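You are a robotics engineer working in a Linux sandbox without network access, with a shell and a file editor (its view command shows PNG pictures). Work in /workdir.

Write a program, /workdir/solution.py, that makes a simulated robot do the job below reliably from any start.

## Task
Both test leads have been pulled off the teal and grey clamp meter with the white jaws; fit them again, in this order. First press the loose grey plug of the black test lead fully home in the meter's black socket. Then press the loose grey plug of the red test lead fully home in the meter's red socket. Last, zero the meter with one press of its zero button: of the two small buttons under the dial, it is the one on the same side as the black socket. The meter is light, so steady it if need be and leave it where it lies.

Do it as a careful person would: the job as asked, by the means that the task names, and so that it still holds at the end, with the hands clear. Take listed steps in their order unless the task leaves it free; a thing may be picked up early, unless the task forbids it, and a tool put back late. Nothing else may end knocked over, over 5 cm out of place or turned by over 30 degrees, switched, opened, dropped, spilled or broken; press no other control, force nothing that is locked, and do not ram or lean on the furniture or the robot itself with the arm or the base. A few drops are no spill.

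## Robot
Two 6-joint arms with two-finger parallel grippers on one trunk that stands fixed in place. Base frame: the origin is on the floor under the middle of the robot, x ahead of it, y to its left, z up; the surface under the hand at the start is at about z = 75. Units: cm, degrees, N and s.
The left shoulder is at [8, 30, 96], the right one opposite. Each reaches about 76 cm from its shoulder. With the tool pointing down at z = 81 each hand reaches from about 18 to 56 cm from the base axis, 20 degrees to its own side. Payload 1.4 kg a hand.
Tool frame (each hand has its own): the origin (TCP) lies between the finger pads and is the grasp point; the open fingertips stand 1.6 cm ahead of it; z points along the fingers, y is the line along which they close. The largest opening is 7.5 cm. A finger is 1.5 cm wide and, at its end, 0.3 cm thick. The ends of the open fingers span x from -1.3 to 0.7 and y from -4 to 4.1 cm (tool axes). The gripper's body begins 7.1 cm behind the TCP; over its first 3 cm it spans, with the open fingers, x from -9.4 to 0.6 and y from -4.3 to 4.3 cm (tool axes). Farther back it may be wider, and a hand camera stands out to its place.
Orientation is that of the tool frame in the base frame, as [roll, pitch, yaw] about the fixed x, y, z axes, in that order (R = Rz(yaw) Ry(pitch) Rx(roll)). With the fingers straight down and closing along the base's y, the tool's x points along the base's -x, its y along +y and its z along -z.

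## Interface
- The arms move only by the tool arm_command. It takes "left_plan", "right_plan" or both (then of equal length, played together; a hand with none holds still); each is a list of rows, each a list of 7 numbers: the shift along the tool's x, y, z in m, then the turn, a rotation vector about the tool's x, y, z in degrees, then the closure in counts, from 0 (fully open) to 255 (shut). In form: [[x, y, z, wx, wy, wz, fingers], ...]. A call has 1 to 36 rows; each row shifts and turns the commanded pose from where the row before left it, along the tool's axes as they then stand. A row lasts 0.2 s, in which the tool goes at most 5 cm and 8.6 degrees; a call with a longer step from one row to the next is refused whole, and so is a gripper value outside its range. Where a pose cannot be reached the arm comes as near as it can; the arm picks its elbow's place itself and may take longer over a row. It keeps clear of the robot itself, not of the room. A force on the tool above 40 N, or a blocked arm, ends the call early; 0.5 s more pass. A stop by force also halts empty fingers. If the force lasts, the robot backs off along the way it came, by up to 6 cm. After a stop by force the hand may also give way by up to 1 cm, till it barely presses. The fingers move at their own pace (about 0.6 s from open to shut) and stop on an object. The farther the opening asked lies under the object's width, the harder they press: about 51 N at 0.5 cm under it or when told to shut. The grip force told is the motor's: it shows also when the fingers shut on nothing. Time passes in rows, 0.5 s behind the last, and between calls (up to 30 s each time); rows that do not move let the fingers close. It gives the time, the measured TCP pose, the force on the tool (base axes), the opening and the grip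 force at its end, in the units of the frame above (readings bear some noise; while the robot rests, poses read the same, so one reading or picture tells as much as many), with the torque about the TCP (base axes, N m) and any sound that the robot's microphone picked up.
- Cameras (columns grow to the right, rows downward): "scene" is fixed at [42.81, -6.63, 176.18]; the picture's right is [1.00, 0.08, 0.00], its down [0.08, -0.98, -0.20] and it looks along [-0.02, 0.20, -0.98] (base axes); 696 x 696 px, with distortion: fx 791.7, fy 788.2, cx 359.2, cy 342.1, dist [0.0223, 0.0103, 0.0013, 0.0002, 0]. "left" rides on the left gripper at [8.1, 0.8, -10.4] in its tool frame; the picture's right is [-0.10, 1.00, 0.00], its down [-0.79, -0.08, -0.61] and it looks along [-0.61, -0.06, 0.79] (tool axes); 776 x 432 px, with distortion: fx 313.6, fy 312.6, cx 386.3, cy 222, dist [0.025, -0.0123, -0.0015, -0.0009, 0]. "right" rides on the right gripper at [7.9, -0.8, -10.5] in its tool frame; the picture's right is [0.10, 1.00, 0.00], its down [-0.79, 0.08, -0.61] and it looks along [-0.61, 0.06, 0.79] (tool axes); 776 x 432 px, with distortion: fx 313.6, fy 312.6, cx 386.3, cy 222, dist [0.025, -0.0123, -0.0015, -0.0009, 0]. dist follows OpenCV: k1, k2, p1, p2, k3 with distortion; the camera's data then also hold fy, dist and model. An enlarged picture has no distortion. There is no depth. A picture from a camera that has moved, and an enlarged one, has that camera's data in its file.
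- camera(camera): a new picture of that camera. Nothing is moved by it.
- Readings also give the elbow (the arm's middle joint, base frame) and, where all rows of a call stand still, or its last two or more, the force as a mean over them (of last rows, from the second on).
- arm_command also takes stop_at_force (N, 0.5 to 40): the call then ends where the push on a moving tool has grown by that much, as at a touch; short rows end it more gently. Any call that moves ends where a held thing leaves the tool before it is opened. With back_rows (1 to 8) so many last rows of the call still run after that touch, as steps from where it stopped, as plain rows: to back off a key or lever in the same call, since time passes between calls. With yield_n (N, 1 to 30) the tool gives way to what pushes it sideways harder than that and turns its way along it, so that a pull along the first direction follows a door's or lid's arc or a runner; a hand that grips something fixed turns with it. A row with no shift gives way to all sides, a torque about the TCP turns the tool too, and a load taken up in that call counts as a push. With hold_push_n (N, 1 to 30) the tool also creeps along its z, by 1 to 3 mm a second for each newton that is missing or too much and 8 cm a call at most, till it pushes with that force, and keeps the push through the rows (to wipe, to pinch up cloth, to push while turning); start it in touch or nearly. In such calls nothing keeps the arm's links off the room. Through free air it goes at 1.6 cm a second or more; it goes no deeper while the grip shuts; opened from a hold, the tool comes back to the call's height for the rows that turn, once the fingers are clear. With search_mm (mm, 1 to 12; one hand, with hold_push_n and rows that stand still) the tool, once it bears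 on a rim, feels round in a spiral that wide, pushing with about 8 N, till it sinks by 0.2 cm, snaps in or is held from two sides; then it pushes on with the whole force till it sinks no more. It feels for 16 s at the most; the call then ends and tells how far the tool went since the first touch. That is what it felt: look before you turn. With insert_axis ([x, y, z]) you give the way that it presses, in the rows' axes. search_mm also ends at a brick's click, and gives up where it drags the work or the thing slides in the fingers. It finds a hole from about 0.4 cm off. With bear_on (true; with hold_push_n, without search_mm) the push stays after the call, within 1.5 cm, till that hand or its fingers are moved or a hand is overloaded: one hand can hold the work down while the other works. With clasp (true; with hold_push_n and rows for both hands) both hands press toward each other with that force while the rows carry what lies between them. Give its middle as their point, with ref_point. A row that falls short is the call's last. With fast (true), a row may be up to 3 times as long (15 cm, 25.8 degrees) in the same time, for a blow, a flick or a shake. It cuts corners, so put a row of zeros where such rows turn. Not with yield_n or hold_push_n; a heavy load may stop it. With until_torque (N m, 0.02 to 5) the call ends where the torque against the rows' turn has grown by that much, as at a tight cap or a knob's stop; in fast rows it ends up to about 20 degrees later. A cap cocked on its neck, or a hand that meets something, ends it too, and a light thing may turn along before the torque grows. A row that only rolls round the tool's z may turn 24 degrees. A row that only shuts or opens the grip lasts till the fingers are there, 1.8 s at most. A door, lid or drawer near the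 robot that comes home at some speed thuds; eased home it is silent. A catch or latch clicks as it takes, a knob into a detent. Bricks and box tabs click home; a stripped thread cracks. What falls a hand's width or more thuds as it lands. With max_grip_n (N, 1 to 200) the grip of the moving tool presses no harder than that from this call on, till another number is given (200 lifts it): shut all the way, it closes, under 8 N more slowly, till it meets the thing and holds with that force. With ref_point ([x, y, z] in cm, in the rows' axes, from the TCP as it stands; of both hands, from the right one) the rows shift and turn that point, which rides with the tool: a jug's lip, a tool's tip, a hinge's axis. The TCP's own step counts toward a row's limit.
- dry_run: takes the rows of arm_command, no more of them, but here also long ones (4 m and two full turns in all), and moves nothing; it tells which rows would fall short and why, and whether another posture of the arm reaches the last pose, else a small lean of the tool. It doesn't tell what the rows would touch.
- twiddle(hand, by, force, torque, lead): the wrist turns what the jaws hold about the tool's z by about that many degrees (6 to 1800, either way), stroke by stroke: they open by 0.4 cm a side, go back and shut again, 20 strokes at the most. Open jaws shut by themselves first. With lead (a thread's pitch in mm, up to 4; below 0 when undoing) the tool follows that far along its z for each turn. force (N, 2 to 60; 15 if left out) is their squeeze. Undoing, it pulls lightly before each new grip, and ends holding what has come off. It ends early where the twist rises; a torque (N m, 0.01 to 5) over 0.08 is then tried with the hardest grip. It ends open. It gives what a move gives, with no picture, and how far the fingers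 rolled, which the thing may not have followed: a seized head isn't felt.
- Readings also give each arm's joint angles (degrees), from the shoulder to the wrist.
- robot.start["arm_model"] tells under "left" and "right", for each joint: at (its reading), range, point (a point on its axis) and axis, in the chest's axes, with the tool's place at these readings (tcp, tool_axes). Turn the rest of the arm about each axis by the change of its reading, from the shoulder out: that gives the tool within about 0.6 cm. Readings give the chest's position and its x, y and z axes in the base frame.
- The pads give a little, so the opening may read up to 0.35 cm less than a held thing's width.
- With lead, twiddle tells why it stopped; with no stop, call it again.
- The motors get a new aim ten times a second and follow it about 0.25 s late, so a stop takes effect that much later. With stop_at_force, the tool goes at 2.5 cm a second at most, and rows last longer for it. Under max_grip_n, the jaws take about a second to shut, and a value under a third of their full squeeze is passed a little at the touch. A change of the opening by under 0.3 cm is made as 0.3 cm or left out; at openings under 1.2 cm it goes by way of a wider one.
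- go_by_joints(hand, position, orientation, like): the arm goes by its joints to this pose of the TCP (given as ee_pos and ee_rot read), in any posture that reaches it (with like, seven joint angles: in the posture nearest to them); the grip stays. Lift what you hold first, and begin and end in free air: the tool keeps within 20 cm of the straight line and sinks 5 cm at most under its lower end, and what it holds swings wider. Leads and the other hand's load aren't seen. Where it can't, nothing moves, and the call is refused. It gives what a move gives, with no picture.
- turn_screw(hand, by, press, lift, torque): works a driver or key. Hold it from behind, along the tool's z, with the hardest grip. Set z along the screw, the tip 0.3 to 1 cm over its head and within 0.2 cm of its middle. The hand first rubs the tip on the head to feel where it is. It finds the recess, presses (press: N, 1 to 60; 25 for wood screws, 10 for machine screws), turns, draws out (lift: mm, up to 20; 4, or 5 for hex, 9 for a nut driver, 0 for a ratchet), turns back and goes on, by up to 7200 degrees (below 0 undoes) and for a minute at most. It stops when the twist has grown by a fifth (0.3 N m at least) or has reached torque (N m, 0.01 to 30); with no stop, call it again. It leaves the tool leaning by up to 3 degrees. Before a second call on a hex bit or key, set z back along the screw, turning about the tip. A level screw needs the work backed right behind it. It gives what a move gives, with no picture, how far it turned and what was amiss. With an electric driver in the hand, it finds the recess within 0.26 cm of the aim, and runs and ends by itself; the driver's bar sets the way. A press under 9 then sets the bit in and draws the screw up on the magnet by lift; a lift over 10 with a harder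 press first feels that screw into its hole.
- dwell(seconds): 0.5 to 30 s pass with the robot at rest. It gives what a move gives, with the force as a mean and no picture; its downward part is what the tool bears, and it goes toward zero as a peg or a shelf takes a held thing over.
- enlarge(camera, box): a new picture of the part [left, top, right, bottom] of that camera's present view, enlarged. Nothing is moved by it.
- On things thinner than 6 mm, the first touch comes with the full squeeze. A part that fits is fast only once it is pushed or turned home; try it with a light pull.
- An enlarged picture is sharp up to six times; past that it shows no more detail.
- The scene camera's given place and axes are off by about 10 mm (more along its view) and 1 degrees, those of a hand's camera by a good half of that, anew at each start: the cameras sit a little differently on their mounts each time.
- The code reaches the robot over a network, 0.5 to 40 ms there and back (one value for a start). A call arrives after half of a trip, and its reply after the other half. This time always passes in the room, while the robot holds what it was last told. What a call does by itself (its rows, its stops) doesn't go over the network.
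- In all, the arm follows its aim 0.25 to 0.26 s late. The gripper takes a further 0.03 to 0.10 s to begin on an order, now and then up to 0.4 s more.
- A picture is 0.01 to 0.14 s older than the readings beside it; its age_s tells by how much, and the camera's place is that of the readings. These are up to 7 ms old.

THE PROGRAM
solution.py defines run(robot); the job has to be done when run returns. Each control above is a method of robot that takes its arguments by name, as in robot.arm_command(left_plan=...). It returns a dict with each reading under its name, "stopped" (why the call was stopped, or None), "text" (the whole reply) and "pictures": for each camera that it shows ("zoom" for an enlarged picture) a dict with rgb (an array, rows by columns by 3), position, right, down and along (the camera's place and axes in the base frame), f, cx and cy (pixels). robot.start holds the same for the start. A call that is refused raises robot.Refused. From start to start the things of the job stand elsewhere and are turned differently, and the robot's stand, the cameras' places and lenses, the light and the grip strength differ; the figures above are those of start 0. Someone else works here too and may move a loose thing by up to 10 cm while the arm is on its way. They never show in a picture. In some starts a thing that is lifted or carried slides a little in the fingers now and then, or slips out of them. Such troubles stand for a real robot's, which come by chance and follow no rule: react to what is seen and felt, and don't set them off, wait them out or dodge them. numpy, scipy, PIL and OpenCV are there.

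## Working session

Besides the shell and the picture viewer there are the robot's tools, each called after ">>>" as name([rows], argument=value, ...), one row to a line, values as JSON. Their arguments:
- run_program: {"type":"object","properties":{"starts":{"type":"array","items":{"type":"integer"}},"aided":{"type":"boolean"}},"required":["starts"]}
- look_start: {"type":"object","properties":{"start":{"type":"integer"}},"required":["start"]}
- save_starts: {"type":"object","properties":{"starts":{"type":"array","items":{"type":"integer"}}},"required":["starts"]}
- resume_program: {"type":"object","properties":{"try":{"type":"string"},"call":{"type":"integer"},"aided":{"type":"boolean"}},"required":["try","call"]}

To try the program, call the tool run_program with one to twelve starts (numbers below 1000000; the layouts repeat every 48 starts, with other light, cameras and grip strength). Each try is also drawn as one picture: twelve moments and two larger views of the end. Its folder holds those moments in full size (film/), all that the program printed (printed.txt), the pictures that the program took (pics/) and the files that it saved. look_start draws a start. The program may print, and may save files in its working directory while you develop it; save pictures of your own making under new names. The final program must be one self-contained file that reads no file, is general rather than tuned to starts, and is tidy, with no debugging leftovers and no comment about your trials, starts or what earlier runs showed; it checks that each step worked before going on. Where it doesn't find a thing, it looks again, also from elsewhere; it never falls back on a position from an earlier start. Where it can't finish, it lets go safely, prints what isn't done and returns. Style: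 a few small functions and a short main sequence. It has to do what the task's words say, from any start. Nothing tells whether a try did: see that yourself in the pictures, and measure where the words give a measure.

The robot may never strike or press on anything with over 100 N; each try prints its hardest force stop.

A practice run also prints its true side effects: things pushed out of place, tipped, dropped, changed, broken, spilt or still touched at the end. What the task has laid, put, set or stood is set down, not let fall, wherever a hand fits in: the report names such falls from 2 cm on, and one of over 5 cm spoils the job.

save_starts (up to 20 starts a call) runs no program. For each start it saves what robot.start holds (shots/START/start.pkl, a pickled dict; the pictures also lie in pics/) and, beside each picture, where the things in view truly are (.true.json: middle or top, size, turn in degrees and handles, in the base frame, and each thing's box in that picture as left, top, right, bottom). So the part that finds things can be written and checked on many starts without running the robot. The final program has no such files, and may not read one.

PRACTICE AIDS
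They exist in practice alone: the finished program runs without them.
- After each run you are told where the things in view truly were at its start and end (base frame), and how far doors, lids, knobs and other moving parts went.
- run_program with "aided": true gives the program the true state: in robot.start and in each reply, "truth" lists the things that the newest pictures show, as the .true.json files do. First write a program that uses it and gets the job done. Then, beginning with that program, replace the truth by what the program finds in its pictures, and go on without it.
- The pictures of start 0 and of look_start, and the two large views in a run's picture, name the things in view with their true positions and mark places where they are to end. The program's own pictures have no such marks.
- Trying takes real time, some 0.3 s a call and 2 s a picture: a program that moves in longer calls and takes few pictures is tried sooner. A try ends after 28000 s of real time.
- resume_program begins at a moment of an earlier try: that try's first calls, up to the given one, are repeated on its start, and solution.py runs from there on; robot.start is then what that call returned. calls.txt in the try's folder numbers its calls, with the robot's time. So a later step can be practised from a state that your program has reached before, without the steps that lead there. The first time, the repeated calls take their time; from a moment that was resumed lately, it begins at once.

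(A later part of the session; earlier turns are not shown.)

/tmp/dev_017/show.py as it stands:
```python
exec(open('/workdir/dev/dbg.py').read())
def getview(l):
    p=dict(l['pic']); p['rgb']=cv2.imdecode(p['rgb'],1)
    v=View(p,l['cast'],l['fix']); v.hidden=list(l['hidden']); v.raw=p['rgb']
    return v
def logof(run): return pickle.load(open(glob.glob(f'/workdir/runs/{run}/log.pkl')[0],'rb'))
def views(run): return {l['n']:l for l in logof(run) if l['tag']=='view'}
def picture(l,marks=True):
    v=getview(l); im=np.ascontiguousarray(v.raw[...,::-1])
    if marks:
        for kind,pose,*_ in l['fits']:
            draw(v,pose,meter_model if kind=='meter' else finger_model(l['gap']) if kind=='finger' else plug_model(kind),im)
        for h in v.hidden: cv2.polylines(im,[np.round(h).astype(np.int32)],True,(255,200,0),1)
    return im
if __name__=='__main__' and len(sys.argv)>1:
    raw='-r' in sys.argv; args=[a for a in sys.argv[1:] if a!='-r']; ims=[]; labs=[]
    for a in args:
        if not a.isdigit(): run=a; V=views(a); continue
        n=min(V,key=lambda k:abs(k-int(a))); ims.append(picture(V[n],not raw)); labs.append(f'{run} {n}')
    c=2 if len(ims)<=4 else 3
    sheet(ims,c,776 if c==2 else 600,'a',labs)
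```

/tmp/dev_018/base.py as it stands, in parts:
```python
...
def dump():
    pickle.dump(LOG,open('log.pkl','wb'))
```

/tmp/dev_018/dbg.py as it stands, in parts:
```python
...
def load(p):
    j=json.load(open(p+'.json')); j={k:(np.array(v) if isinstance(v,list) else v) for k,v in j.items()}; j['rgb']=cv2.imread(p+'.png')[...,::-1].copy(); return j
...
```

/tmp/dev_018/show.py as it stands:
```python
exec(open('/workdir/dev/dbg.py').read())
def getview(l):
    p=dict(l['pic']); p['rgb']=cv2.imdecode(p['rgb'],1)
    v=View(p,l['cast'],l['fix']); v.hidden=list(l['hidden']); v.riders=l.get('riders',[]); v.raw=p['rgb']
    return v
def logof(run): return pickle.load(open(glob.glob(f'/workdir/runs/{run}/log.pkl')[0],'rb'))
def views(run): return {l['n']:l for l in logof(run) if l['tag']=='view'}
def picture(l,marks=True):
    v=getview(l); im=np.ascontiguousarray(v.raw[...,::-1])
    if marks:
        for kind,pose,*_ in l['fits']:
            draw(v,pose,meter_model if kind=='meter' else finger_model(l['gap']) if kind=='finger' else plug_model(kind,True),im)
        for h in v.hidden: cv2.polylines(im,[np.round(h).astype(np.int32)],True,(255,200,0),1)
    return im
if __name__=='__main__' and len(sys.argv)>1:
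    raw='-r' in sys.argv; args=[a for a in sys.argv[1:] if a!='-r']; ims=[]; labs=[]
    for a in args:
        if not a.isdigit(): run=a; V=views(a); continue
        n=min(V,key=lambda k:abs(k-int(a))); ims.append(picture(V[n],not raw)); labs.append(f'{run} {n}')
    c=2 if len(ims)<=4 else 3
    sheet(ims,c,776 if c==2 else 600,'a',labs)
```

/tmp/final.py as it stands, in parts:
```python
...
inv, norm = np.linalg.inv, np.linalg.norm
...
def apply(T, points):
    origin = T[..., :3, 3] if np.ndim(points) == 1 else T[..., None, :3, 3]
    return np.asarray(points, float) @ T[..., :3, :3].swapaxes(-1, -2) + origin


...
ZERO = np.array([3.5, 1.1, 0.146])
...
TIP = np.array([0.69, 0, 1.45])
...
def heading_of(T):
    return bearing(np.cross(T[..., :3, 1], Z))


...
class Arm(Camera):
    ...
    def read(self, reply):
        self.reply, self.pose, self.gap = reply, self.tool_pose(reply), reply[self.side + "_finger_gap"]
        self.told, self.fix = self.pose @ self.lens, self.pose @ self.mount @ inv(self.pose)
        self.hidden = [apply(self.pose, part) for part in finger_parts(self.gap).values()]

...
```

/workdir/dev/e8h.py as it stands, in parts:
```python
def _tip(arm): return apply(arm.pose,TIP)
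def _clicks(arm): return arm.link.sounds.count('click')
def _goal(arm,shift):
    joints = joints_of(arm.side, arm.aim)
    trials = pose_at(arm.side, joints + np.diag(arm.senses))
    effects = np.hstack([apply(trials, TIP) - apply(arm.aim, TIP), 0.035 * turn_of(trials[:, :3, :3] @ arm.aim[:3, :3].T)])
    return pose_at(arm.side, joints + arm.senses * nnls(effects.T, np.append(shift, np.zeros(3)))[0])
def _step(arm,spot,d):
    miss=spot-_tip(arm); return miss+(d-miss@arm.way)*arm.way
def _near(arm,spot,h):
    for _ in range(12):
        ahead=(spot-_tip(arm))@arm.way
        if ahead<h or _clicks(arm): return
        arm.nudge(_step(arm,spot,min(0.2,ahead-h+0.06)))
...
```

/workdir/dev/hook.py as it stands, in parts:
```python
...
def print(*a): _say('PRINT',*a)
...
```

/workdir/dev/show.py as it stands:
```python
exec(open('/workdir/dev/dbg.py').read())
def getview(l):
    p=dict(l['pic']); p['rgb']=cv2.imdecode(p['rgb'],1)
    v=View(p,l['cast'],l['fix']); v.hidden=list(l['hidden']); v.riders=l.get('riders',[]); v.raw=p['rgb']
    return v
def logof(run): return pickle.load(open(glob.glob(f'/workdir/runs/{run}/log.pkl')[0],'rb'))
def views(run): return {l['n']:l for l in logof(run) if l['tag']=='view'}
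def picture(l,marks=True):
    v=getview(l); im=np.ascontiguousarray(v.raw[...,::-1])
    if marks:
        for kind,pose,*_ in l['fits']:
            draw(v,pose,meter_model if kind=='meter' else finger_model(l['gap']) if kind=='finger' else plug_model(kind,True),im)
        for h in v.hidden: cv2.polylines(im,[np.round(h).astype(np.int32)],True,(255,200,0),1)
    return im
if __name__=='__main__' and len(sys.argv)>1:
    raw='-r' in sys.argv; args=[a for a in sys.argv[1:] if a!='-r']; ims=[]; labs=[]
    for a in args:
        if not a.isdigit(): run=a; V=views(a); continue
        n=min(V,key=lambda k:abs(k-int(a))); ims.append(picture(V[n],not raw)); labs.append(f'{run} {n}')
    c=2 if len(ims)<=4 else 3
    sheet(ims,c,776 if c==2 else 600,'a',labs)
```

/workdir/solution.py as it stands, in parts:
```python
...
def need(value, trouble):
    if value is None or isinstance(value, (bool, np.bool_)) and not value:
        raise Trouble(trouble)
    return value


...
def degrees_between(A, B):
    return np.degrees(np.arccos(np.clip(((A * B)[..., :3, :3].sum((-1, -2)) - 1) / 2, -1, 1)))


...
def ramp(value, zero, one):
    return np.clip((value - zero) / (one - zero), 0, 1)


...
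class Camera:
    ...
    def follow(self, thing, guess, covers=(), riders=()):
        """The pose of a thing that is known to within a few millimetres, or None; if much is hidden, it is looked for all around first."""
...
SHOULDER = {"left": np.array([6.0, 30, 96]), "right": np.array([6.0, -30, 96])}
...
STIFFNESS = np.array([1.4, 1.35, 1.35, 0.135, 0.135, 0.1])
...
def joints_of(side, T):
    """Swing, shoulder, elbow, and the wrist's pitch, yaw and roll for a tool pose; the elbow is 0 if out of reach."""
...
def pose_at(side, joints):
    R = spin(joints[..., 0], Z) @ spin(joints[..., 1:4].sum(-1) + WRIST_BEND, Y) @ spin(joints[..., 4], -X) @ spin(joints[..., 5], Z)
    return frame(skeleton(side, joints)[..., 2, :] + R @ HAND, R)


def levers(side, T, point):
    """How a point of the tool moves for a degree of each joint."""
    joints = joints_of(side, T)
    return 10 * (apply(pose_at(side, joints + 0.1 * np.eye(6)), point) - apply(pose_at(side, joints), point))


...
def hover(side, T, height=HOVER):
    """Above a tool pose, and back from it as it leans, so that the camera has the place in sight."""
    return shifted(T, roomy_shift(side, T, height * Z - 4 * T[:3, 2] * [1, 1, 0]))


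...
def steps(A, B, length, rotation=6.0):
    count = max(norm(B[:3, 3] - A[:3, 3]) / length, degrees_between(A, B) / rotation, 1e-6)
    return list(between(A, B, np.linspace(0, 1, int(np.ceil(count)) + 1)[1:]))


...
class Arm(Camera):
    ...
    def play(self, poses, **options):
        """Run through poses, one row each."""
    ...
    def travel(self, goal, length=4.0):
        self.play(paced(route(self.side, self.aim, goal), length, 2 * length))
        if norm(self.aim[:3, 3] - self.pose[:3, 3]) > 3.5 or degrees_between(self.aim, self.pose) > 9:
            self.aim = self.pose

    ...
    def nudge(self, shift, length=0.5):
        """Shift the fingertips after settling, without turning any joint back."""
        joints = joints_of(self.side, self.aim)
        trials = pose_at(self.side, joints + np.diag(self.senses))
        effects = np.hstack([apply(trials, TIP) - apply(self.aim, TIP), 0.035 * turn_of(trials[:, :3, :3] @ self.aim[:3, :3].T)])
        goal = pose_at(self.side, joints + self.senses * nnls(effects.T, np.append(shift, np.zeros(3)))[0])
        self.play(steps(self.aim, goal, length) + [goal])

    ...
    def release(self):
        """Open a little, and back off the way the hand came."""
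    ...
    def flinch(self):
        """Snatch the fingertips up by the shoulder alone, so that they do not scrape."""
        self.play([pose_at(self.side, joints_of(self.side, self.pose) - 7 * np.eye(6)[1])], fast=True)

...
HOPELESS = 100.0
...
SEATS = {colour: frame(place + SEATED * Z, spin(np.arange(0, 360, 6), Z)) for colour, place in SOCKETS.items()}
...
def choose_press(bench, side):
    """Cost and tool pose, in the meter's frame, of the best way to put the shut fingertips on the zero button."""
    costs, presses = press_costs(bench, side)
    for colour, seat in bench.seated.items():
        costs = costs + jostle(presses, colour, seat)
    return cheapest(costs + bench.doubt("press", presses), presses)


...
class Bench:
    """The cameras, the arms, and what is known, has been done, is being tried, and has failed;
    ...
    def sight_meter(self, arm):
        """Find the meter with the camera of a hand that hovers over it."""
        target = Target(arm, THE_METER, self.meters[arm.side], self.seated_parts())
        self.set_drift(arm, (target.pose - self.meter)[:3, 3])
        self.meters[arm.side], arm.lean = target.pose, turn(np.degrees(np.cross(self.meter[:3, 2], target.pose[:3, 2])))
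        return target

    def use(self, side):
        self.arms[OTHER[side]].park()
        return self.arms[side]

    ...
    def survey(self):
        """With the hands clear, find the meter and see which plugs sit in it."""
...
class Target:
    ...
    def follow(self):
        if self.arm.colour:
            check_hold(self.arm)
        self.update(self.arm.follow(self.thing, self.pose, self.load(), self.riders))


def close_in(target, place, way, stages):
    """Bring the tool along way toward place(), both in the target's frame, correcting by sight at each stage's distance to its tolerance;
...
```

View /workdir/viz/a.png

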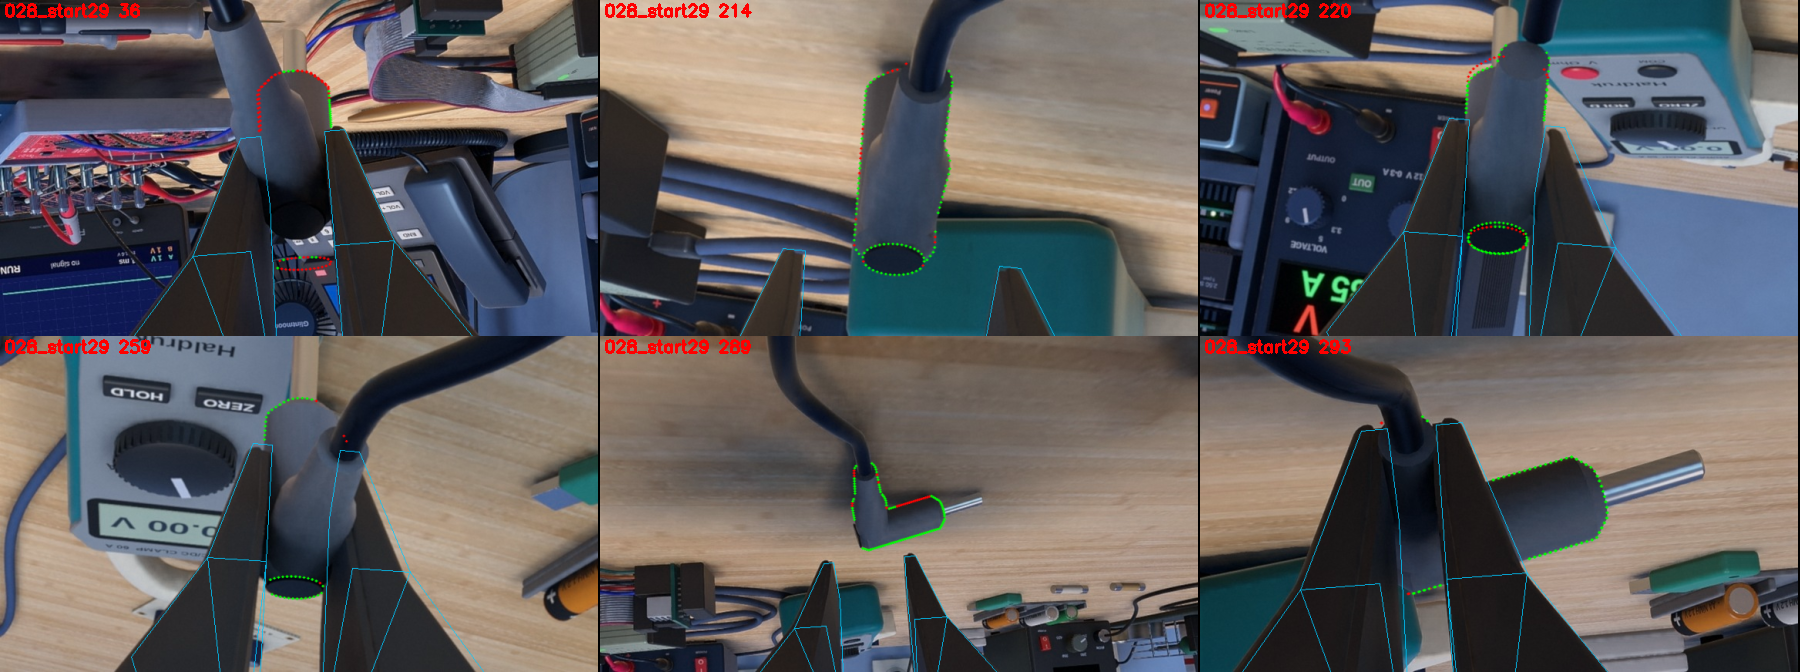

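```bash
cd /workdir; cat > dev/t41.py <<'E'
# tap traces
exec(open('/workdir/dev/dbg.py').read())
import re
for d in sorted(sum((glob.glob(f'/workdir/runs/{a}*') for a in sys.argv[1:]),[])):
    T=open(d+'/log.txt').read().split('\n'); L=pickle.load(open(d+'/log.pkl','rb'))
    for i,l in enumerate(T):
        if l.endswith(' TAP'):
            n0=int(l.split()[0]); M=[f for v in L if v['tag']=='view' and v['n']<=n0 for f in v['fits'] if f[0]=='meter'][-1][1]
            j=i+1
            while j<len(T) and (' nudge' in T[j] or ' move ' in T[j] and ' nudge' in T[j-1] or 'HEARD' in T[j] or 'HEARD' in T[j-1]): j+=1
            n1=int(T[j-1].split()[0]); mv=[v for v in L if v['tag']=='move' and n0<v['n']<=n1]
            heard=[(int(x.split()[0])-n0,x.count('click')) for x in T[i:j+3] if 'HEARD' in x]
            P=np.array([apply(inv(M),apply(v['pose'],TIP))-ZERO for v in mv]); R=inv(M)@mv[0]['pose']
            print(d[-11:],mv[0]['side'][0],f'h{heading_of(R):.0f} t{np.degrees(np.arcsin(-R[2,0])):.0f} r{np.degrees(np.arcsin(R[2,1])):.0f}',heard,len(mv),'z',' '.join(f'{z*100:.0f}' for z in P[-16:,2]),'xy',P[-1,:2])
E
python3 dev/t41.py 028
```

```text
028_start21 l h-96 t17 r1 [(15, 1)] 16 z 85 73 51 42 34 33 25 20 16 16 13 12 12 11 10 578 xy [-0.54 -1.61]
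028_start23 l h84 t10 r-0 [(10, 2)] 11 z 77 56 51 43 27 16 14 13 13 10 334 xy [0.89 1.44]
028_start26 l h-96 t11 r1 [(6, 2)] 7 z 88 60 33 20 23 15 487 xy [-0.59 -1.43]
028_start27 l h-96 t10 r0 [(11, 1)] 12 z 75 58 41 41 28 28 28 20 19 10 8 461 xy [-1.68 -0.18]
028_start30 l h-98 t10 r-12 [(12, 1)] 13 z 104 86 62 37 36 35 24 23 21 21 21 18 585 xy [-1.28  0.28]
028_start31 l h-96 t11 r1 [] 48 z 12 13 12 11 11 8 9 8 8 7 8 7 7 6 6 5 xy [-0.02 -0.04]
028_start31 l h-145 t10 r0 [(9, 1)] 10 z 66 44 40 18 10 9 7 2 -5 447 xy [-0.35 -1.28]
028_start33 l h-96 t17 r0 [(8, 1)] 9 z 48 47 48 29 9 9 9 14 582 xy [-0.62 -1.01]
028_start34 l h-52 t52 r7 [(13, 1)] 14 z 70 49 26 25 33 34 31 29 25 25 25 27 20 709 xy [ 1.58 -1.1 ]
028_start35 r h94 t9 r-12 [(7, 1)] 8 z 72 40 17 14 16 17 8 548 xy [1.73 1.12]
```

```bash
cd /workdir; n=$(grep -n ' TAP' runs/028_start31/log.txt | head -1 | cut -d: -f1); sed -n "$((n-4)),$((n+100))p" runs/028_start31/log.txt | grep -E 'move|fit' | awk 'NR<8||NR%5==0' | cut -c1-140; grep -n ' TAP' runs/028_start{31,26,23}/log.txt; python3 dev/show.py 028_start31 $(grep ' TAP' runs/028_start31/log.txt | awk '{print $1}') 028_start26 $(grep ' TAP' runs/028_start26/log.txt | awk '{print $1}') 028_start34 $(grep ' TAP' runs/028_start34/log.txt | awk '{print $1}')
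```

```text
128 197.7  fit left meter [45.92 14.34 77.99] z[ 0.02 -0.04  1.  ] h91 0.76 222 moved [0.09 0.07 0.12] 0
129 200.2   move l 7 [45.19 17.64 80.88] h-6 t9 r2 lag [-0.26 -0.05 -0.57] F [-0.5 -1.   1.9] gap 0.0 lee33
130 200.2  fit left meter [45.94 14.2  77.95] z[ 0.02 -0.03  1.  ] h91 0.66 154 moved [ 0.02 -0.14 -0.04] 1
131 201.4   move l 2 [45.28 17.61 80.72] h-6 t9 r2 lag [-0.27 -0.12 -0.62] F [-0.4 -0.2  2. ] gap 0.0 lee33
132 202.3   move l 2 [45.25 17.59 80.58] h-6 t9 r2 lag [-0.27 -0.17 -0.69] F [-0.1 -0.2  1.3] gap 0.0 lee34
133 203.3   move l 2 [45.16 17.51 80.17] h-6 t9 r2 lag [-0.18 -0.13 -0.48] F [-1.5  0.9  1.3] gap 0.0 lee34
134 204.2   move l 2 [45.17 17.55 80.1 ] h-6 t9 r2 lag [-0.09 -0.1  -0.47] F [-4.   0.7  1. ] gap 0.0 lee34
137 207.0   move l 2 [45.28 17.56 80.01] h-6 t9 r2 lag [-0.17 -0.   -0.56] F [ 0.2 -0.9  2.4] gap 0.0 lee35
142 212.0   move l 2 [45.27 17.57 79.98] h-6 t10 r1 lag [-0.34  0.08 -0.83] F [ 4.  -1.9  4.1] gap 0.0 lee35
147 216.7   move l 2 [45.26 17.58 79.99] h-6 t10 r1 lag [-0.49  0.13 -1.14] F [ 3.  -2.1  6.2] gap 0.0 lee36
152 221.4   move l 2 [45.26 17.58 79.97] h-6 t10 r1 lag [-0.62  0.19 -1.42] F [ 2.8 -2.   6.9] gap 0.0 lee37
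157 226.2   move l 2 [45.24 17.59 79.94] h-6 t10 r1 lag [-0.75  0.22 -1.7 ] F [ 2.3 -1.6  8.3] gap 0.0 lee37
162 230.9   move l 2 [45.23 17.56 79.9 ] h-6 t10 r1 lag [-0.85  0.36 -1.96] F [ 3.6 -1.8  8.7] gap 0.0 lee38
167 235.7   move l 2 [45.23 17.58 79.88] h-6 t10 r1 lag [-0.94  0.53 -2.23] F [ 2.4 -1.6 10.5] gap 0.0 lee39
172 240.4   move l 2 [45.24 17.62 79.85] h-6 t11 r0 lag [-1.07  0.59 -2.5 ] F [ 1.3 -1.6 11.9] gap 0.0 lee40
177 245.1   move l 2 [45.23 17.62 79.84] h-6 t11 r0 lag [-1.29  0.61 -2.8 ] F [ 1.3 -1.6 12.1] gap 0.0 lee40
runs/028_start31/log.txt:174:130 200.2 TAP
runs/028_start31/log.txt:288:190 269.0 TAP
runs/028_start26/log.txt:136:111 164.5 TAP
runs/028_start23/log.txt:306:273 474.2 TAP
```

View /workdir/viz/a.png

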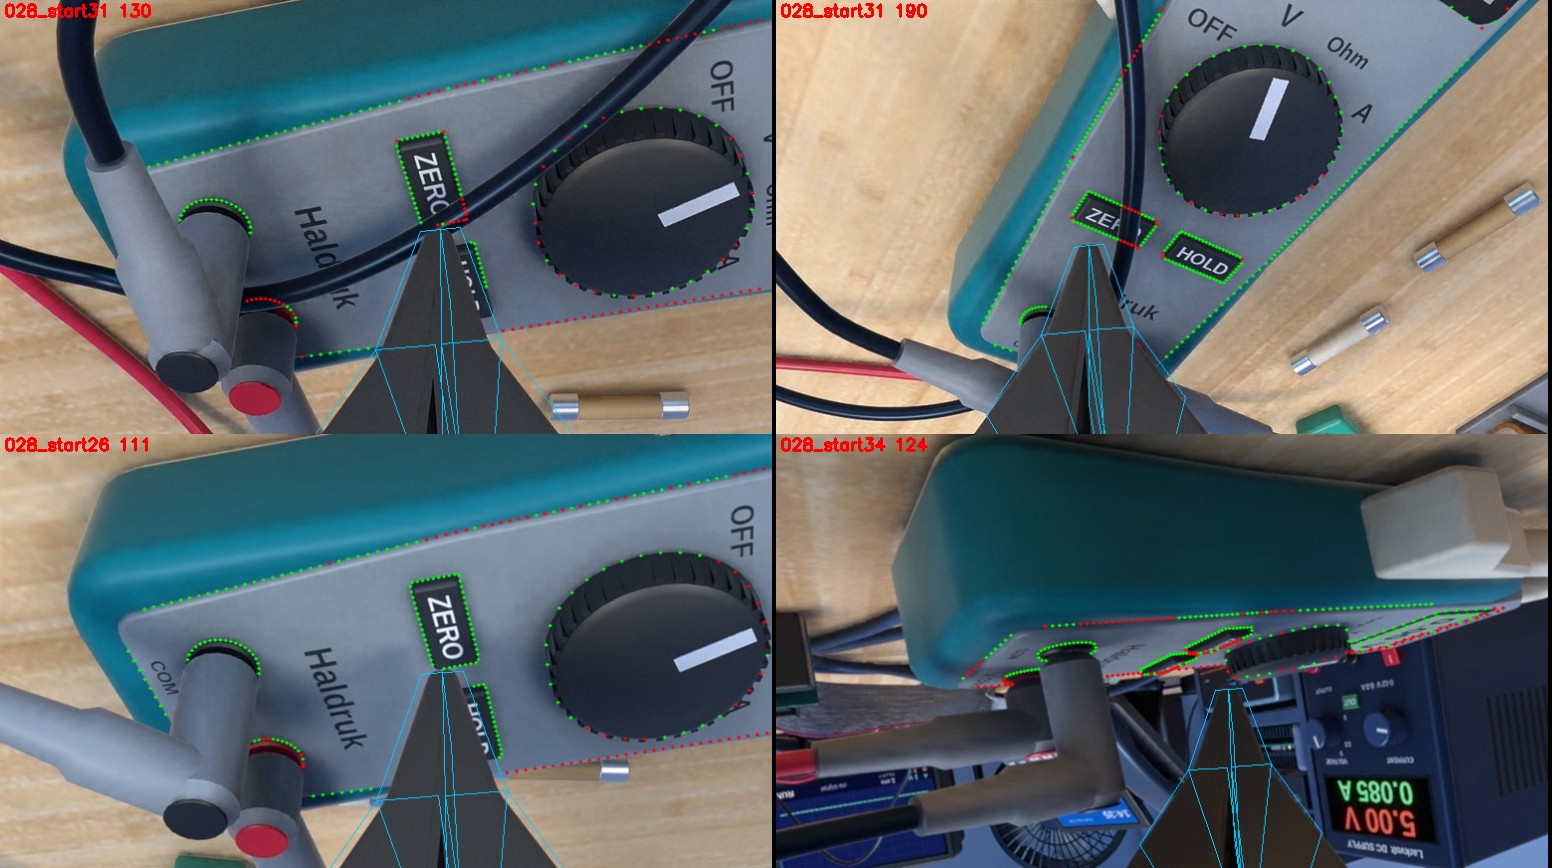

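```bash
cd /workdir; cat dev/t40.py; for r in 024 025 026 027; do echo == $r; python3 dev/t40.py $r 2>&1 | tail -22 | cut -c1-220; done; sed -n 30,60p dev/e8h.py
```

```text
import pickle,glob,sys,collections,numpy as np
np.set_printoptions(precision=2,suppress=True)
C=collections.defaultdict(collections.Counter); D=collections.defaultdict(list)
for f in sorted(glob.glob(f'runs/{sys.argv[1]}_*/out.pkl')):
    for o in pickle.load(open(f,'rb')):
        if isinstance(o,str): print(f[9:-8],o)
        else: C[o['s']][o['c']]+=1; C[o['f']][o['total']-o['c']]+=1; D[o['s']].append([*abs(o['d'][:2]),o['d'][2],o['F']])
for s in sorted(C): print(s,sorted(C[s].items()),np.mean(D[s],0) if D[s] else '')
== 024
Traceback (most recent call last):
  File "/workdir/dev/t40.py", line 7, in <module>
    else: C[o['s']][o['c']]+=1; C[o['f']][o['total']-o['c']]+=1; D[o['s']].append([*abs(o['d'][:2]),o['d'][2],o['F']])
                                  ~^^^^^
KeyError: 'f'
== 025
== 026
start0 l h-70 t40: F4+1f1 H1 L1 K1 E1 I3+2f1 G2+1f1 E1+1f3 H1 L1 G2 F2+3f3 K2 I3 I2+1f1 G2 H4 L2+1f2 E1 F0 K1
start0 l h0 t35: E1 H1 F4 G2 K1 L1 I4 L1 H2 F3 G3 K1 E1 I3+1f1 L1 H1 E1+1f3 K2+1f1 I3+1f1 G2 F0
start2 r h80 t30: G2 E2 K2 L1+1f3 F2+1f3 H4 I1 H2 E2 I3+2f1 L1+1f2 G2+1f1 K3 F4+4f1 I3+4f1 G2 E1 K4+2f1 H1 L2+1f2 F3
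start2 l h-60 t35: K2 E1 G1 I2 H4 L1+2f3 F1 F2 H4 I1+2f1 K2+1f3 L1 G2 E1 G1 H4+1f2 I2+2f1 L1 F1 K3 E1+1f1
start2 r h130 t30: n2 G2 H2 L2+1f3 [sF the hand does not come to its ] I1 E2 F1 L1+1f1 H4+3f3 G2 I2 K2 E1+4f1 I2+2f1 [sF the hand does not come to its ] G2 n2+2f1 n2 E1 H3
start3 r h70 t30: L1+1f3 K2 E1 I2+1f1 H4+3f3 F4+2f2 G2+1f3 F4+1f1 K2 E2 I2+3f1 H4+2f3 G3+4f1 L2+4f1 K3 E1+2f3 L2+4f1 F3+4f3 I3+4f1 G2 H4+2f1
start3 l h-70 t40:trouble the hand does not come to its place
start3 l h0 t35: E1 K3 G2+1f2 I2+1f1 F2+3f3 H1 L0 K1 H2 L2 G2 E1 I1+3f1 F2+1f1 F2 K2 I2+1f1 E2 H2 G1 L2+3f1
start9 r h50 t50: K2 n1 I1 F1 L1+1f2 G1+1f3 n1 I2 E1 [sF the hand does not come to its ] [sL the hand does not come to its ] G1+1f1 H2 K2 n1 K2 G1+1f1 n1+1f1 n2 [sL the hand does not come to its ] H0
start9 l h-50 t50: n1 K4 I0 L1+2f2 E1 H0 n1 [sL the meter is not where it was] I0 K4 [sE the hand does not come to its ] [sH the hand does not come to its ] F0 [sG the hand does not come to its ] L1 n1 G1 I1 [sK the hand
start9 r h10 t40: H1 E1 G2 n1 F4+1f3 L2 K1 I3 F4 K1+1f3 L1 H0 E0 G0 H2 [sE the right arm has stopped in r] n1 L2 K2 n1 n1+1f2
f1 [(0, 57), (1, 19), (2, 10), (3, 3), (4, 8)] 
f2 [(0, 55), (1, 7), (2, 2)] 
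f3 [(0, 39), (1, 11), (2, 3), (3, 4), (4, 1)] 
near [(1, 11), (2, 4)] [0.13 0.07 0.15 0.25]
sE [(0, 2), (1, 21), (2, 5)] [0.07 0.06 0.04 1.94]
sF [(0, 4), (1, 4), (2, 6), (3, 5), (4, 7)] [ 0.19  0.14 -0.05  4.24]
sG [(0, 1), (1, 8), (2, 17), (3, 3), (4, 1)] [ 0.09  0.08 -0.02  3.43]
sH [(0, 4), (1, 7), (2, 8), (3, 1), (4, 11)] [ 0.5   0.54 -0.1   3.25]
sI [(0, 3), (1, 6), (2, 10), (3, 8), (4, 3)] [ 0.22  0.15 -0.06  3.69]
sK [(0, 1), (1, 9), (2, 13), (3, 4), (4, 3)] [ 0.15  0.07 -0.04  3.6 ]
sL [(0, 2), (1, 17), (2, 10)] [ 0.15  0.1  -0.16  7.16]
== 027
start0 r h60 t40: E1 W2 Q1+2f2 V1 [sL the robot refused: row 1 steps] P1 W4 P1 V2 Q1 E1 [sL the robot refused: row 1 steps] P1 L2+2f6 W4 V1 E1 Q1+1f2 V2 [sL the robot refused: row 1 steps] E1 P1 Q1+2f6 W4
start0 l h-70 t40: V4 E1 W0 [sL the robot refused: row 1 steps] Q1+4f2 P1 E1 P1 Q1+3f6 W1 [sL the robot refused: row 1 steps] V1 W0 [sL the robot refused: row 1 steps] Q2+2f2 P1 V1 E1 [sL the robot refused: row 1 steps] 
start2 r h80 t30: E1 Q2 P1 W4 V4 L2 E1 W4 V4 L1+4f2 Q2 P2 Q3 W4 E1 V3 L1 P2 W4 V2 P1+1f2 Q1 L2+3f2 E1
start2 l h-60 t35: P2 W0 V4 L1 Q2 E1 V1 Q2+1f6 L1+1f6 P2 W0 E1 E1 Q1 V4 L2 P1 W0 L2+1f6 Q2+2f6 W0 V2 P1 E2
start3 r h70 t30: L2 W0 E1 V3 P2 Q2 V4 L2 W4 Q4 P1 E1 P0 W2 Q3 E1 L1+1f2 V4+1f6 W1 E1 V4 P1 L1 Q4
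start3 l h-70 t40: [sQ the hand does not come to its ] E1 [sV a pose is out of reach] [sW a pose is out of reach] [sL a pose is out of reach] [sP a pose is out of reach] [sW a pose is out of reach] [sV a pose is out of r
start9 r h50 t50: V2 n1 P1 [sL the robot refused: row 1 steps] Q1 E0 L1 P1 Q1+1f2 E2 W1 V1 Q2 P1 W1 V1 E1 [sL the robot refused: row 1 steps] V1 E1 [sL the robot refused: row 1 steps] Q1 W1 P1
start9 l h-50 t50: W1 [sL the robot refused: row 1 steps] E1 P1 Q1 V1 Q1 [sL the robot refused: row 1 steps] W1 n1 P1 V1 V2 [sL the robot refused: row 1 steps] W1 P1 Q1 E1 E1 V1 P1 Q1 W1 [sL the robot refused: row 1 step
f2 [(0, 44), (1, 4), (2, 2), (3, 1), (4, 2)] 
f4 [(0, 54)] 
f6 [(0, 39), (1, 5), (2, 3), (3, 1)] 
near [(1, 2)] [0.08 0.1  0.17 1.15]
sE [(0, 1), (1, 25), (2, 2)] [0.08 0.06 0.05 1.73]
sL [(1, 7), (2, 7)] [ 0.19  0.18 -0.14  6.48]
sP [(0, 1), (1, 22), (2, 5)] [0.13 0.1  0.05 2.25]
sQ [(1, 15), (2, 8), (3, 2), (4, 3)] [ 0.17  0.1  -0.11  5.05]
sV [(1, 11), (2, 6), (3, 3), (4, 8)] [ 0.18  0.17 -0.    2.61]
sW [(0, 8), (1, 9), (2, 2), (4, 8)] [ 1.49  0.78 -0.06  1.42]
    _near(arm,spot,0.5)
    if not _clicks(arm):
        g=_goal(arm,_step(arm,spot,1.5)); arm.play(steps(arm.aim,g,0.8)+[g]+_up(arm,g))
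    return 0
def sD(arm,spot):
    _near(arm,spot,0.3)
    for _ in range(3):
        if _clicks(arm): break
        aim=joints_of(arm.side,_goal(arm,_step(arm,spot,0.25)))
        g=pose_at(arm.side,aim-3*levers(arm.side,arm.pose,TIP)[:,2]/np.radians(100)/STIFFNESS)
        arm.play([pose_at(arm.side,aim)]+steps(pose_at(arm.side,aim),g,0.6,2)+[g])
    return _
```

```bash
cd /workdir; cat > dev/e12.py <<'E'
SH=np.eye(6)[1]
def _js(arm): return joints_of(arm.side,arm.aim)
def _wind(arm,F): return -F*levers(arm.side,arm.pose,TIP)[:,2]/np.radians(100)/STIFFNESS
def _fast(arm,q,more=()):
    T=pose_at(arm.side,q); arm.play(steps(arm.aim,T,14.5,25)+list(more),fast=True)
def sE(arm,spot):
    for _ in range(30):
        if _clicks(arm): break
        arm.nudge(_step(arm,spot,0.06))
def sN(arm,spot):
    for _ in range(30):
        if _clicks(arm): break
        arm.play([pose_at(arm.side,_js(arm)+0.1*SH)])
def sX(arm,spot): _fast(arm,_js(arm)+_wind(arm,11))
def sY(arm,spot): _fast(arm,_js(arm)+_wind(arm,18))
def sZ(arm,spot): _fast(arm,joints_of(arm.side,_goal(arm,_step(arm,spot,0.7)))+_wind(arm,11))
def sU(arm,spot): _fast(arm,_js(arm)+_wind(arm,14)*[1,1,1,0.4,0.4,0.4])
def run(robot):
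    bench=Bench(robot); bench.survey(); out=[]
    bench.seated={'black':SEATS['black'][25],'red':SEATS['red'][35]}; bench.seated_parts=lambda:[]
    rng=np.random.default_rng(int(bench.meter[0,3]*100)); tried=[]
    bench.doubt=lambda what,poses:sum(3*ramp(degrees_between(poses,T),60,0) for T in tried)
    for k in range(2):
        line=''
        try:
            arm=bench.use(min(SHOULDER,key=lambda side:choose_press(bench,side)[0])); arm.opening=0
            cost,press=choose_press(bench,arm.side); tried.append(press); need(cost<HOPELESS,'reach')
            arm.travel(hover(arm.side,bench.meters[arm.side]@press)); meter=bench.sight_meter(arm)
            line=f"{arm.side[0]} h{heading_of(press):.0f} t{np.degrees(np.arcsin(-press[2,0])):.0f}:"
            close_in(meter,lambda:press,-Z,[(3.5,0.5)]); follow=meter.follow
            for j,s in enumerate([s for _ in range(4) for s in rng.permutation([sE,sN,sX,sY,sZ,sU])]):
              try:
                once=[j%2==0]
                meter.follow=lambda:once.pop() and follow() if once else None
                spot=close_in(meter,lambda:press,-Z,[(1.0,0.25)])
                arm.link.sounds=''
                if s is not sZ: _near(arm,spot,0.5)
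                early=_clicks(arm)
                if not early: s(arm,spot)
                c=_clicks(arm); d=inv(meter.pose)[:3,:3]@(_tip(arm)-spot); F=arm.reply[arm.side+'_force'][2]
                arm.flinch()
                line+=f" {'n' if early else s.__name__[1]}{c}"+(f"+{_clicks(arm)-c}" if _clicks(arm)>c else '')
                out.append(dict(k=k,side=arm.side,press=press,s='near' if early else s.__name__,f='f4',c=c,total=_clicks(arm),d=d,F=F))
              except Trouble as t:
                line+=f' [{s.__name__} {str(t)[:20]}]'; arm.flinch()
            arm.release()
        except Trouble as t:
            line+=f'trouble {t}'; arm.release()
        out.append(line)
    import pickle; pickle.dump(out,open('out.pkl','wb'))
E
cat dev/p[1-6]_*.py > solution.py; sed -n '1,/^def _up/p' dev/e8h.py | head -n -1 >> solution.py; cat dev/e12.py >> solution.py; python3 -c "exec(open('solution.py').read())"
```

```text
(no output)
```

>>> run_program(starts=[26,2,3,9])

```text
start 26: the program ran to its end; ended at 492 s after 455 calls; force stops 11, the hardest at 40 N; side effects: none; picture: runs/029_start26/film.png
truly, at the start (base frame, cm): black meter plug middle [29.6, 11.4, 76.3], turned 127.0 degrees; clamp meter middle [48.5, 24.9, 76.5], turned 4.0 degrees; red meter plug middle [47.3, 3.0, 75.5], turned 72.0 degrees; meter zero button middle [47.8, 18.4, 78.1], slid to -0.0 (shut 0.0, open 0.1); needle point three middle [39.6, -33.0, 78.8], turned to 0.2 degrees (shut 0.0, open -6.0); needle point two middle [40.9, -33.2, 78.8], turned to 0.2 degrees (shut 0.0, open -6.0); needle point one middle [41.9, -33.2, 78.8], turned to 0.2 degrees (shut 0.0, open -6.0); circuit board middle [38.6, -26.6, 78.6], turned 177.0 degrees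; probe needle four middle [37.2, -35.4, 78.9], slid to 0.0 (shut 0.0, open 1.2); needle post three middle [38.9, -35.8, 78.7], turned to 0.0 degrees (shut 0.0, open 25.0); needle post two middle [40.4, -36.0, 78.7], turned to 0.1 degrees (shut 0.0, open 25.0); needle post four middle [37.4, -35.7, 78.7], turned to 0.0 degrees (shut 0.0, open 25.0); board holder middle [38.6, -26.6, 77.9], turned 177.0 degrees; needle post one middle [41.8, -36.2, 78.7], turned to 0.0 degrees (shut 0.0, open 9.0); probe station middle [37.8, -30.5, 76.4], turned 176.0 degrees; needle post five middle [35.9, -35.5, 78.7], turned to 0.0 degrees (shut 0.0, open 25.0)
truly, at the end (base frame, cm): black meter plug middle [29.6, 11.4, 76.3], turned 127.0 degrees; clamp meter middle [48.5, 24.9, 76.5], turned 4.0 degrees; red meter plug middle [47.3, 3.0, 75.5], turned 72.0 degrees; meter zero button middle [47.8, 18.4, 78.1], slid to -0.0 (shut 0.0, open 0.1); meter hold button middle [50.0, 18.6, 78.1], slid to -0.0 (shut 0.0, open 0.1); meter dial middle [48.7, 21.5, 78.5], turned to 35.0 degrees (shut 0.0, open 105.0); cartridge fuse middle [54.5, 20.0, 75.3], turned -11.0 degrees; cartridge fuse middle [54.5, 15.0, 75.3], turned -11.0 degrees; probe needle seven middle [31.8, -39.1, 78.9], slid to 0.0 (shut 0.0, open 1.2); probe needle six middle [33.3, -39.5, 79.0], slid to 0.0 (shut 0.0, open 1.2); probe needle five middle [34.2, -39.4, 78.9], slid to 0.0 (shut 0.0, open 1.2); clamp jaw trigger middle [45.1, 27.7, 76.5], turned to -0.0 degrees (shut 0.0, open 18.0); usb stick middle [58.9, 10.9, 75.4], turned -110.0 degrees; needle post seven middle [33.1, -35.4, 78.7], turned to 0.0 degrees (shut 0.0, open 25.0); probe needle three middle [37.0, -40.6, 79.0], slid to 0.0 (shut 0.0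, open 0.4); test lead clip middle [38.6, -41.4, 79.7], turned 176.0 degrees
truly, parts that move: meter zero button slides from 0 (shut) to 1 (open) mm: -0 at the start, -0 to 1 on the way, -0 at the end; needle point three turns from 0 (shut) to -6 (open) degrees: 0.2 at the start, 0.2 to 0.2 on the way, 0.2 at the end; needle point two turns from 0 (shut) to -6 (open) degrees: 0.2 at the start, 0.2 to 0.2 on the way, 0.2 at the end; needle point one turns from 0 (shut) to -6 (open) degrees: 0.2 at the start, 0.2 to 0.2 on the way, 0.2 at the end; probe needle four slides from 0 (shut) to 12 (open) mm: 0 at the start, 0 to 0 on the way, 0 at the end; needle post three turns from 0 (shut) to 25 (open) degrees: 0 at the start, 0 to 0 on the way, 0 at the end; needle post two turns from 0 (shut) to 25 (open) degrees: 0.1 at the start, 0.1 to 0.1 on the way, 0.1 at the end; needle post four turns from 0 (shut) to 25 (open) degrees: 0 at the start, 0 to 0 on the way, 0 at the end

start 2: the program ran to its end; ended at 226 s after 187 calls; force stops 1, the hardest at 40 N; side effects: none; picture: runs/029_start2/film.png
truly, at the start (base frame, cm): black meter plug middle [39.1, -2.8, 76.0], turned 10.0 degrees; clamp meter middle [55.7, -4.1, 76.7], turned -120.0 degrees; red meter plug middle [29.9, -10.5, 75.8], turned -127.0 degrees; meter zero button middle [50.7, 0.1, 78.4], slid to -0.0 (shut 0.0, open 0.1); circuit board middle [38.6, -31.6, 78.6], turned 177.0 degrees; board holder middle [38.6, -31.6, 77.9], turned 177.0 degrees; red hook-up wire middle [41.8, -23.6, 78.3]; needle point three middle [39.6, -38.0, 78.8], turned to 0.2 degrees (shut 0.0, open -6.0); needle point two middle [40.9, -38.2, 78.8], turned to 0.2 degrees (shut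 0.0, open -6.0); black hook-up wire middle [42.0, -23.6, 78.0]; needle point one middle [41.9, -38.2, 78.8], turned to 0.2 degrees (shut 0.0, open -6.0); blue hook-up wire middle [41.3, -23.4, 78.1]; probe station middle [37.8, -35.5, 76.4], turned 176.0 degrees; orange hook-up wire middle [42.5, -23.8, 77.7]; teal hook-up wire middle [42.8, -23.9, 77.4]; channel one scope probe middle [47.8, -36.4, 78.6], turned 176.0 degrees
truly, at the end (base frame, cm): black meter plug middle [37.9, -2.8, 76.0], turned 18.0 degrees; clamp meter middle [53.9, -2.5, 76.7], turned -117.0 degrees; red meter plug middle [29.9, -10.5, 75.8], turned -127.0 degrees; meter zero button middle [48.7, 1.4, 78.4], slid to -0.0 (shut 0.0, open 0.1); meter hold button middle [47.7, -0.5, 78.4], slid to -0.0 (shut 0.0, open 0.1); meter dial middle [50.9, -0.9, 78.7], turned to 35.0 degrees (shut 0.0, open 105.0); probe needle seven middle [31.8, -44.1, 78.9], slid to 0.0 (shut 0.0, open 1.2); probe needle six middle [33.3, -44.5, 79.0], slid to 0.0 (shut 0.0, open 1.2); needle post seven middle [33.1, -40.4, 78.7], turned to 0.0 degrees (shut 0.0, open 25.0); probe needle five middle [34.2, -44.4, 78.9], slid to 0.0 (shut 0.0, open 1.2); cartridge fuse middle [54.5, 10.0, 75.3], turned -11.0 degrees; needle post six middle [34.5, -40.5, 78.7], turned to 0.0 degrees (shut 0.0, open 25.0); needle post five middle [35.9, -40.5, 78.7], turned to 0.0 degrees (shut 0.0, open 25.0); probe needle three middle [37.0, -45.6, 79.0], slid to 0.0 (shut 0.0, open 0.4); probe needle four middle [37.2, -40.4, 78.9], slid to 0.0 (shut 0.0, open 1.2); test lead clip middle [38.6, -46.4, 79.7], turned 176.0 degrees
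truly, parts that move: meter zero button slides from 0 (shut) to 1 (open) mm: -0 at the start, -0 to 1 on the way, -0 at the end; needle point three turns from 0 (shut) to -6 (open) degrees: 0.2 at the start, 0.2 to 0.2 on the way, 0.2 at the end; needle point two turns from 0 (shut) to -6 (open) degrees: 0.2 at the start, 0.2 to 0.2 on the way, 0.2 at the end; needle point one turns from 0 (shut) to -6 (open) degrees: 0.2 at the start, 0.2 to 0.2 on the way, 0.2 at the end; ribbon cable turns from 0 (shut) to 80 (open) degrees: -0 at the start, -0 to -0 on the way, -0 at the end; ribbon cable turns from 0 (shut) to 80 (open) degrees: -0.1 at the start, -0.1 to -0.1 on the way, -0.1 at the end; ribbon cable turns from 0 (shut) to 80 (open) degrees: 0.2 at the start, 0.2 to 0.2 on the way, 0.2 at the end; probe needle seven slides from 0 (shut) to 12 (open) mm: 0 at the start, 0 to 0 on the way, 0 at the end

start 3: the program ran to its end; ended at 68 s after 54 calls; force stops 0; side effects: none; picture: runs/029_start3/film.png
truly, at the start (base frame, cm): black meter plug middle [34.3, 19.6, 75.9], turned -141.0 degrees; clamp meter middle [61.1, -5.0, 76.7], turned -102.0 degrees; red meter plug middle [35.2, -4.0, 75.6], turned 13.0 degrees; meter zero button middle [55.0, -2.6, 78.4], slid to -0.0 (shut 0.0, open 0.1); circuit board middle [38.6, -31.6, 78.6], turned 177.0 degrees; board holder middle [38.6, -31.6, 77.9], turned 177.0 degrees; red hook-up wire middle [41.8, -23.6, 78.3]; blue hook-up wire middle [41.3, -23.4, 78.1]; black hook-up wire middle [42.0, -23.6, 78.0]; orange hook-up wire middle [42.5, -23.8, 77.7]; needle point three middle [39.6, -38.0, 78.8], turned to 0.2 degrees (shut 0.0, open -6.0); needle point two middle [40.9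, -38.2, 78.8], turned to 0.2 degrees (shut 0.0, open -6.0); teal hook-up wire middle [42.8, -23.9, 77.4]; probe station middle [37.8, -35.5, 76.4], turned 176.0 degrees; needle point one middle [41.9, -38.2, 78.8], turned to 0.2 degrees (shut 0.0, open -6.0); channel one scope probe middle [47.8, -36.4, 78.6], turned 176.0 degrees
truly, at the end (base frame, cm): black meter plug middle [34.3, 19.6, 75.9], turned -141.0 degrees; clamp meter middle [60.5, -5.1, 76.7], turned -101.0 degrees; red meter plug middle [35.2, -4.0, 75.6], turned 11.0 degrees; meter zero button middle [54.4, -2.8, 78.4], slid to -0.0 (shut 0.0, open 0.1); meter hold button middle [54.0, -5.0, 78.4], slid to -0.0 (shut 0.0, open 0.1); meter dial middle [57.2, -4.5, 78.7], turned to 35.0 degrees (shut 0.0, open 105.0); debug adapter middle [46.6, -16.3, 76.4], turned -180.0 degrees; ribbon cable middle [46.4, -18.7, 76.4], turned to -0.1 degrees (shut 0.0, open 80.0); small usb plug middle [57.1, -17.7, 76.0], turned -73.0 degrees; ribbon cable middle [46.4, -20.4, 76.6], turned to -0.0 degrees (shut 0.0, open 80.0); clamp jaw trigger middle [64.1, -2.5, 76.6], turned to -0.0 degrees (shut 0.0, open 18.0); usb stick middle [58.9, 5.9, 75.4], turned -110.0 degrees; ribbon cable middle [47.2, -22.6, 77.0], turned to 0.2 degrees (shut 0.0, open 80.0); cartridge fuse middle [54.5, 10.0, 75.3], turned -11.0 degrees; ribbon cable middle [49.7, -24.2, 77.2], turned to -0.1 degrees (shut 0.0, open 80.0); red hook-up wire middle [41.8, -23.6, 78.3]
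truly, parts that move: meter zero button slides from 0 (shut) to 1 (open) mm: -0 at the start, -0 to 1 on the way, -0 at the end; needle point three turns from 0 (shut) to -6 (open) degrees: 0.2 at the start, 0.2 to 0.2 on the way, 0.2 at the end; needle point two turns from 0 (shut) to -6 (open) degrees: 0.2 at the start, 0.2 to 0.2 on the way, 0.2 at the end; needle point one turns from 0 (shut) to -6 (open) degrees: 0.2 at the start, 0.2 to 0.2 on the way, 0.2 at the end; ribbon cable turns from 0 (shut) to 80 (open) degrees: -0 at the start, -0 to -0 on the way, -0 at the end; ribbon cable turns from 0 (shut) to 80 (open) degrees: -0.1 at the start, -0.1 to -0.1 on the way, -0.1 at the end; ribbon cable turns from 0 (shut) to 80 (open) degrees: 0.2 at the start, 0.2 to 0.2 on the way, 0.2 at the end; probe needle six slides from 0 (shut) to 12 (open) mm: 0 at the start, 0 to 0 on the way, 0 at the end

start 9: the program ran to its end; ended at 479 s after 397 calls; force stops 3, the hardest at 40 N; side effects: none; picture: runs/029_start9/film.png
truly, at the start (base frame, cm): black meter plug middle [49.1, -2.0, 76.3], turned 113.0 degrees; clamp meter middle [71.3, -4.8, 76.5], turned -77.0 degrees; red meter plug middle [37.8, -8.7, 75.7], turned -126.0 degrees; meter zero button middle [64.8, -5.2, 78.1], slid to -0.0 (shut 0.0, open 0.1); circuit board middle [48.6, -31.6, 78.6], turned 177.0 degrees; board holder middle [48.6, -31.6, 77.9], turned 177.0 degrees; needle post seven middle [43.1, -40.4, 78.7], turned to 0.0 degrees (shut 0.0, open 25.0); needle post six middle [44.5, -40.5, 78.7], turned to 0.0 degrees (shut 0.0, open 25.0); probe station middle [47.8, -35.5, 76.4], turned 176.0 degrees; red test probe middle [43.1, -23.0, 75.6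], turned -87.0 degrees; needle post five middle [45.9, -40.5, 78.7], turned to 0.0 degrees (shut 0.0, open 25.0); probe needle four middle [47.2, -40.4, 78.9], slid to 0.0 (shut 0.0, open 1.2); needle point three middle [49.6, -38.0, 78.8], turned to 0.2 degrees (shut 0.0, open -6.0); needle post four middle [47.4, -40.7, 78.7], turned to 0.0 degrees (shut 0.0, open 25.0); black test probe middle [46.0, -21.7, 75.6], turned -85.0 degrees; needle point two middle [50.9, -38.2, 78.8], turned to 0.2 degrees (shut 0.0, open -6.0)
truly, at the end (base frame, cm): black meter plug middle [49.1, -2.0, 76.3], turned 113.0 degrees; clamp meter middle [68.7, -5.5, 76.5], turned -76.0 degrees; red meter plug middle [37.8, -8.7, 75.7], turned -126.0 degrees; meter zero button middle [62.2, -5.9, 78.1], slid to -0.0 (shut 0.0, open 0.1); meter hold button middle [62.7, -8.1, 78.1], slid to -0.0 (shut 0.0, open 0.1); meter dial middle [65.4, -6.3, 78.5], turned to 35.0 degrees (shut 0.0, open 105.0); debug adapter middle [56.6, -16.3, 76.4], turned -180.0 degrees; ribbon cable middle [56.4, -18.7, 76.4], turned to -0.1 degrees (shut 0.0, open 80.0); ribbon cable middle [56.4, -20.4, 76.6], turned to -0.0 degrees (shut 0.0, open 80.0); small usb plug middle [67.1, -17.7, 76.0], turned -73.0 degrees; clamp jaw trigger middle [70.9, -1.6, 76.5], turned to -0.0 degrees (shut 0.0, open 18.0); ribbon cable middle [57.2, -22.6, 77.0], turned to 0.2 degrees (shut 0.0, open 80.0); red hook-up wire middle [51.8, -23.6, 78.3]; blue hook-up wire middle [51.3, -23.4, 78.1]; black hook-up wire middle [52.0, -23.6, 78.0]; orange hook-up wire middle [52.5, -23.8, 77.7]
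truly, parts that move: meter zero button slides from 0 (shut) to 1 (open) mm: -0 at the start, -0 to 1 on the way, -0 at the end; needle post seven turns from 0 (shut) to 25 (open) degrees: 0 at the start, 0 to 0 on the way, 0 at the end; needle post six turns from 0 (shut) to 25 (open) degrees: 0 at the start, 0 to 0 on the way, 0 at the end; needle post five turns from 0 (shut) to 25 (open) degrees: 0 at the start, 0 to 0 on the way, 0 at the end; probe needle four slides from 0 (shut) to 12 (open) mm: 0 at the start, 0 to 0 on the way, 0 at the end; needle point three turns from 0 (shut) to -6 (open) degrees: 0.2 at the start, 0.2 to 0.2 on the way, 0.2 at the end; needle post four turns from 0 (shut) to 25 (open) degrees: 0 at the start, 0 to 0 on the way, 0 at the end; needle point two turns from 0 (shut) to -6 (open) degrees: 0.2 at the start, 0.2 to 0.2 on the way, 0.2 at the end
```

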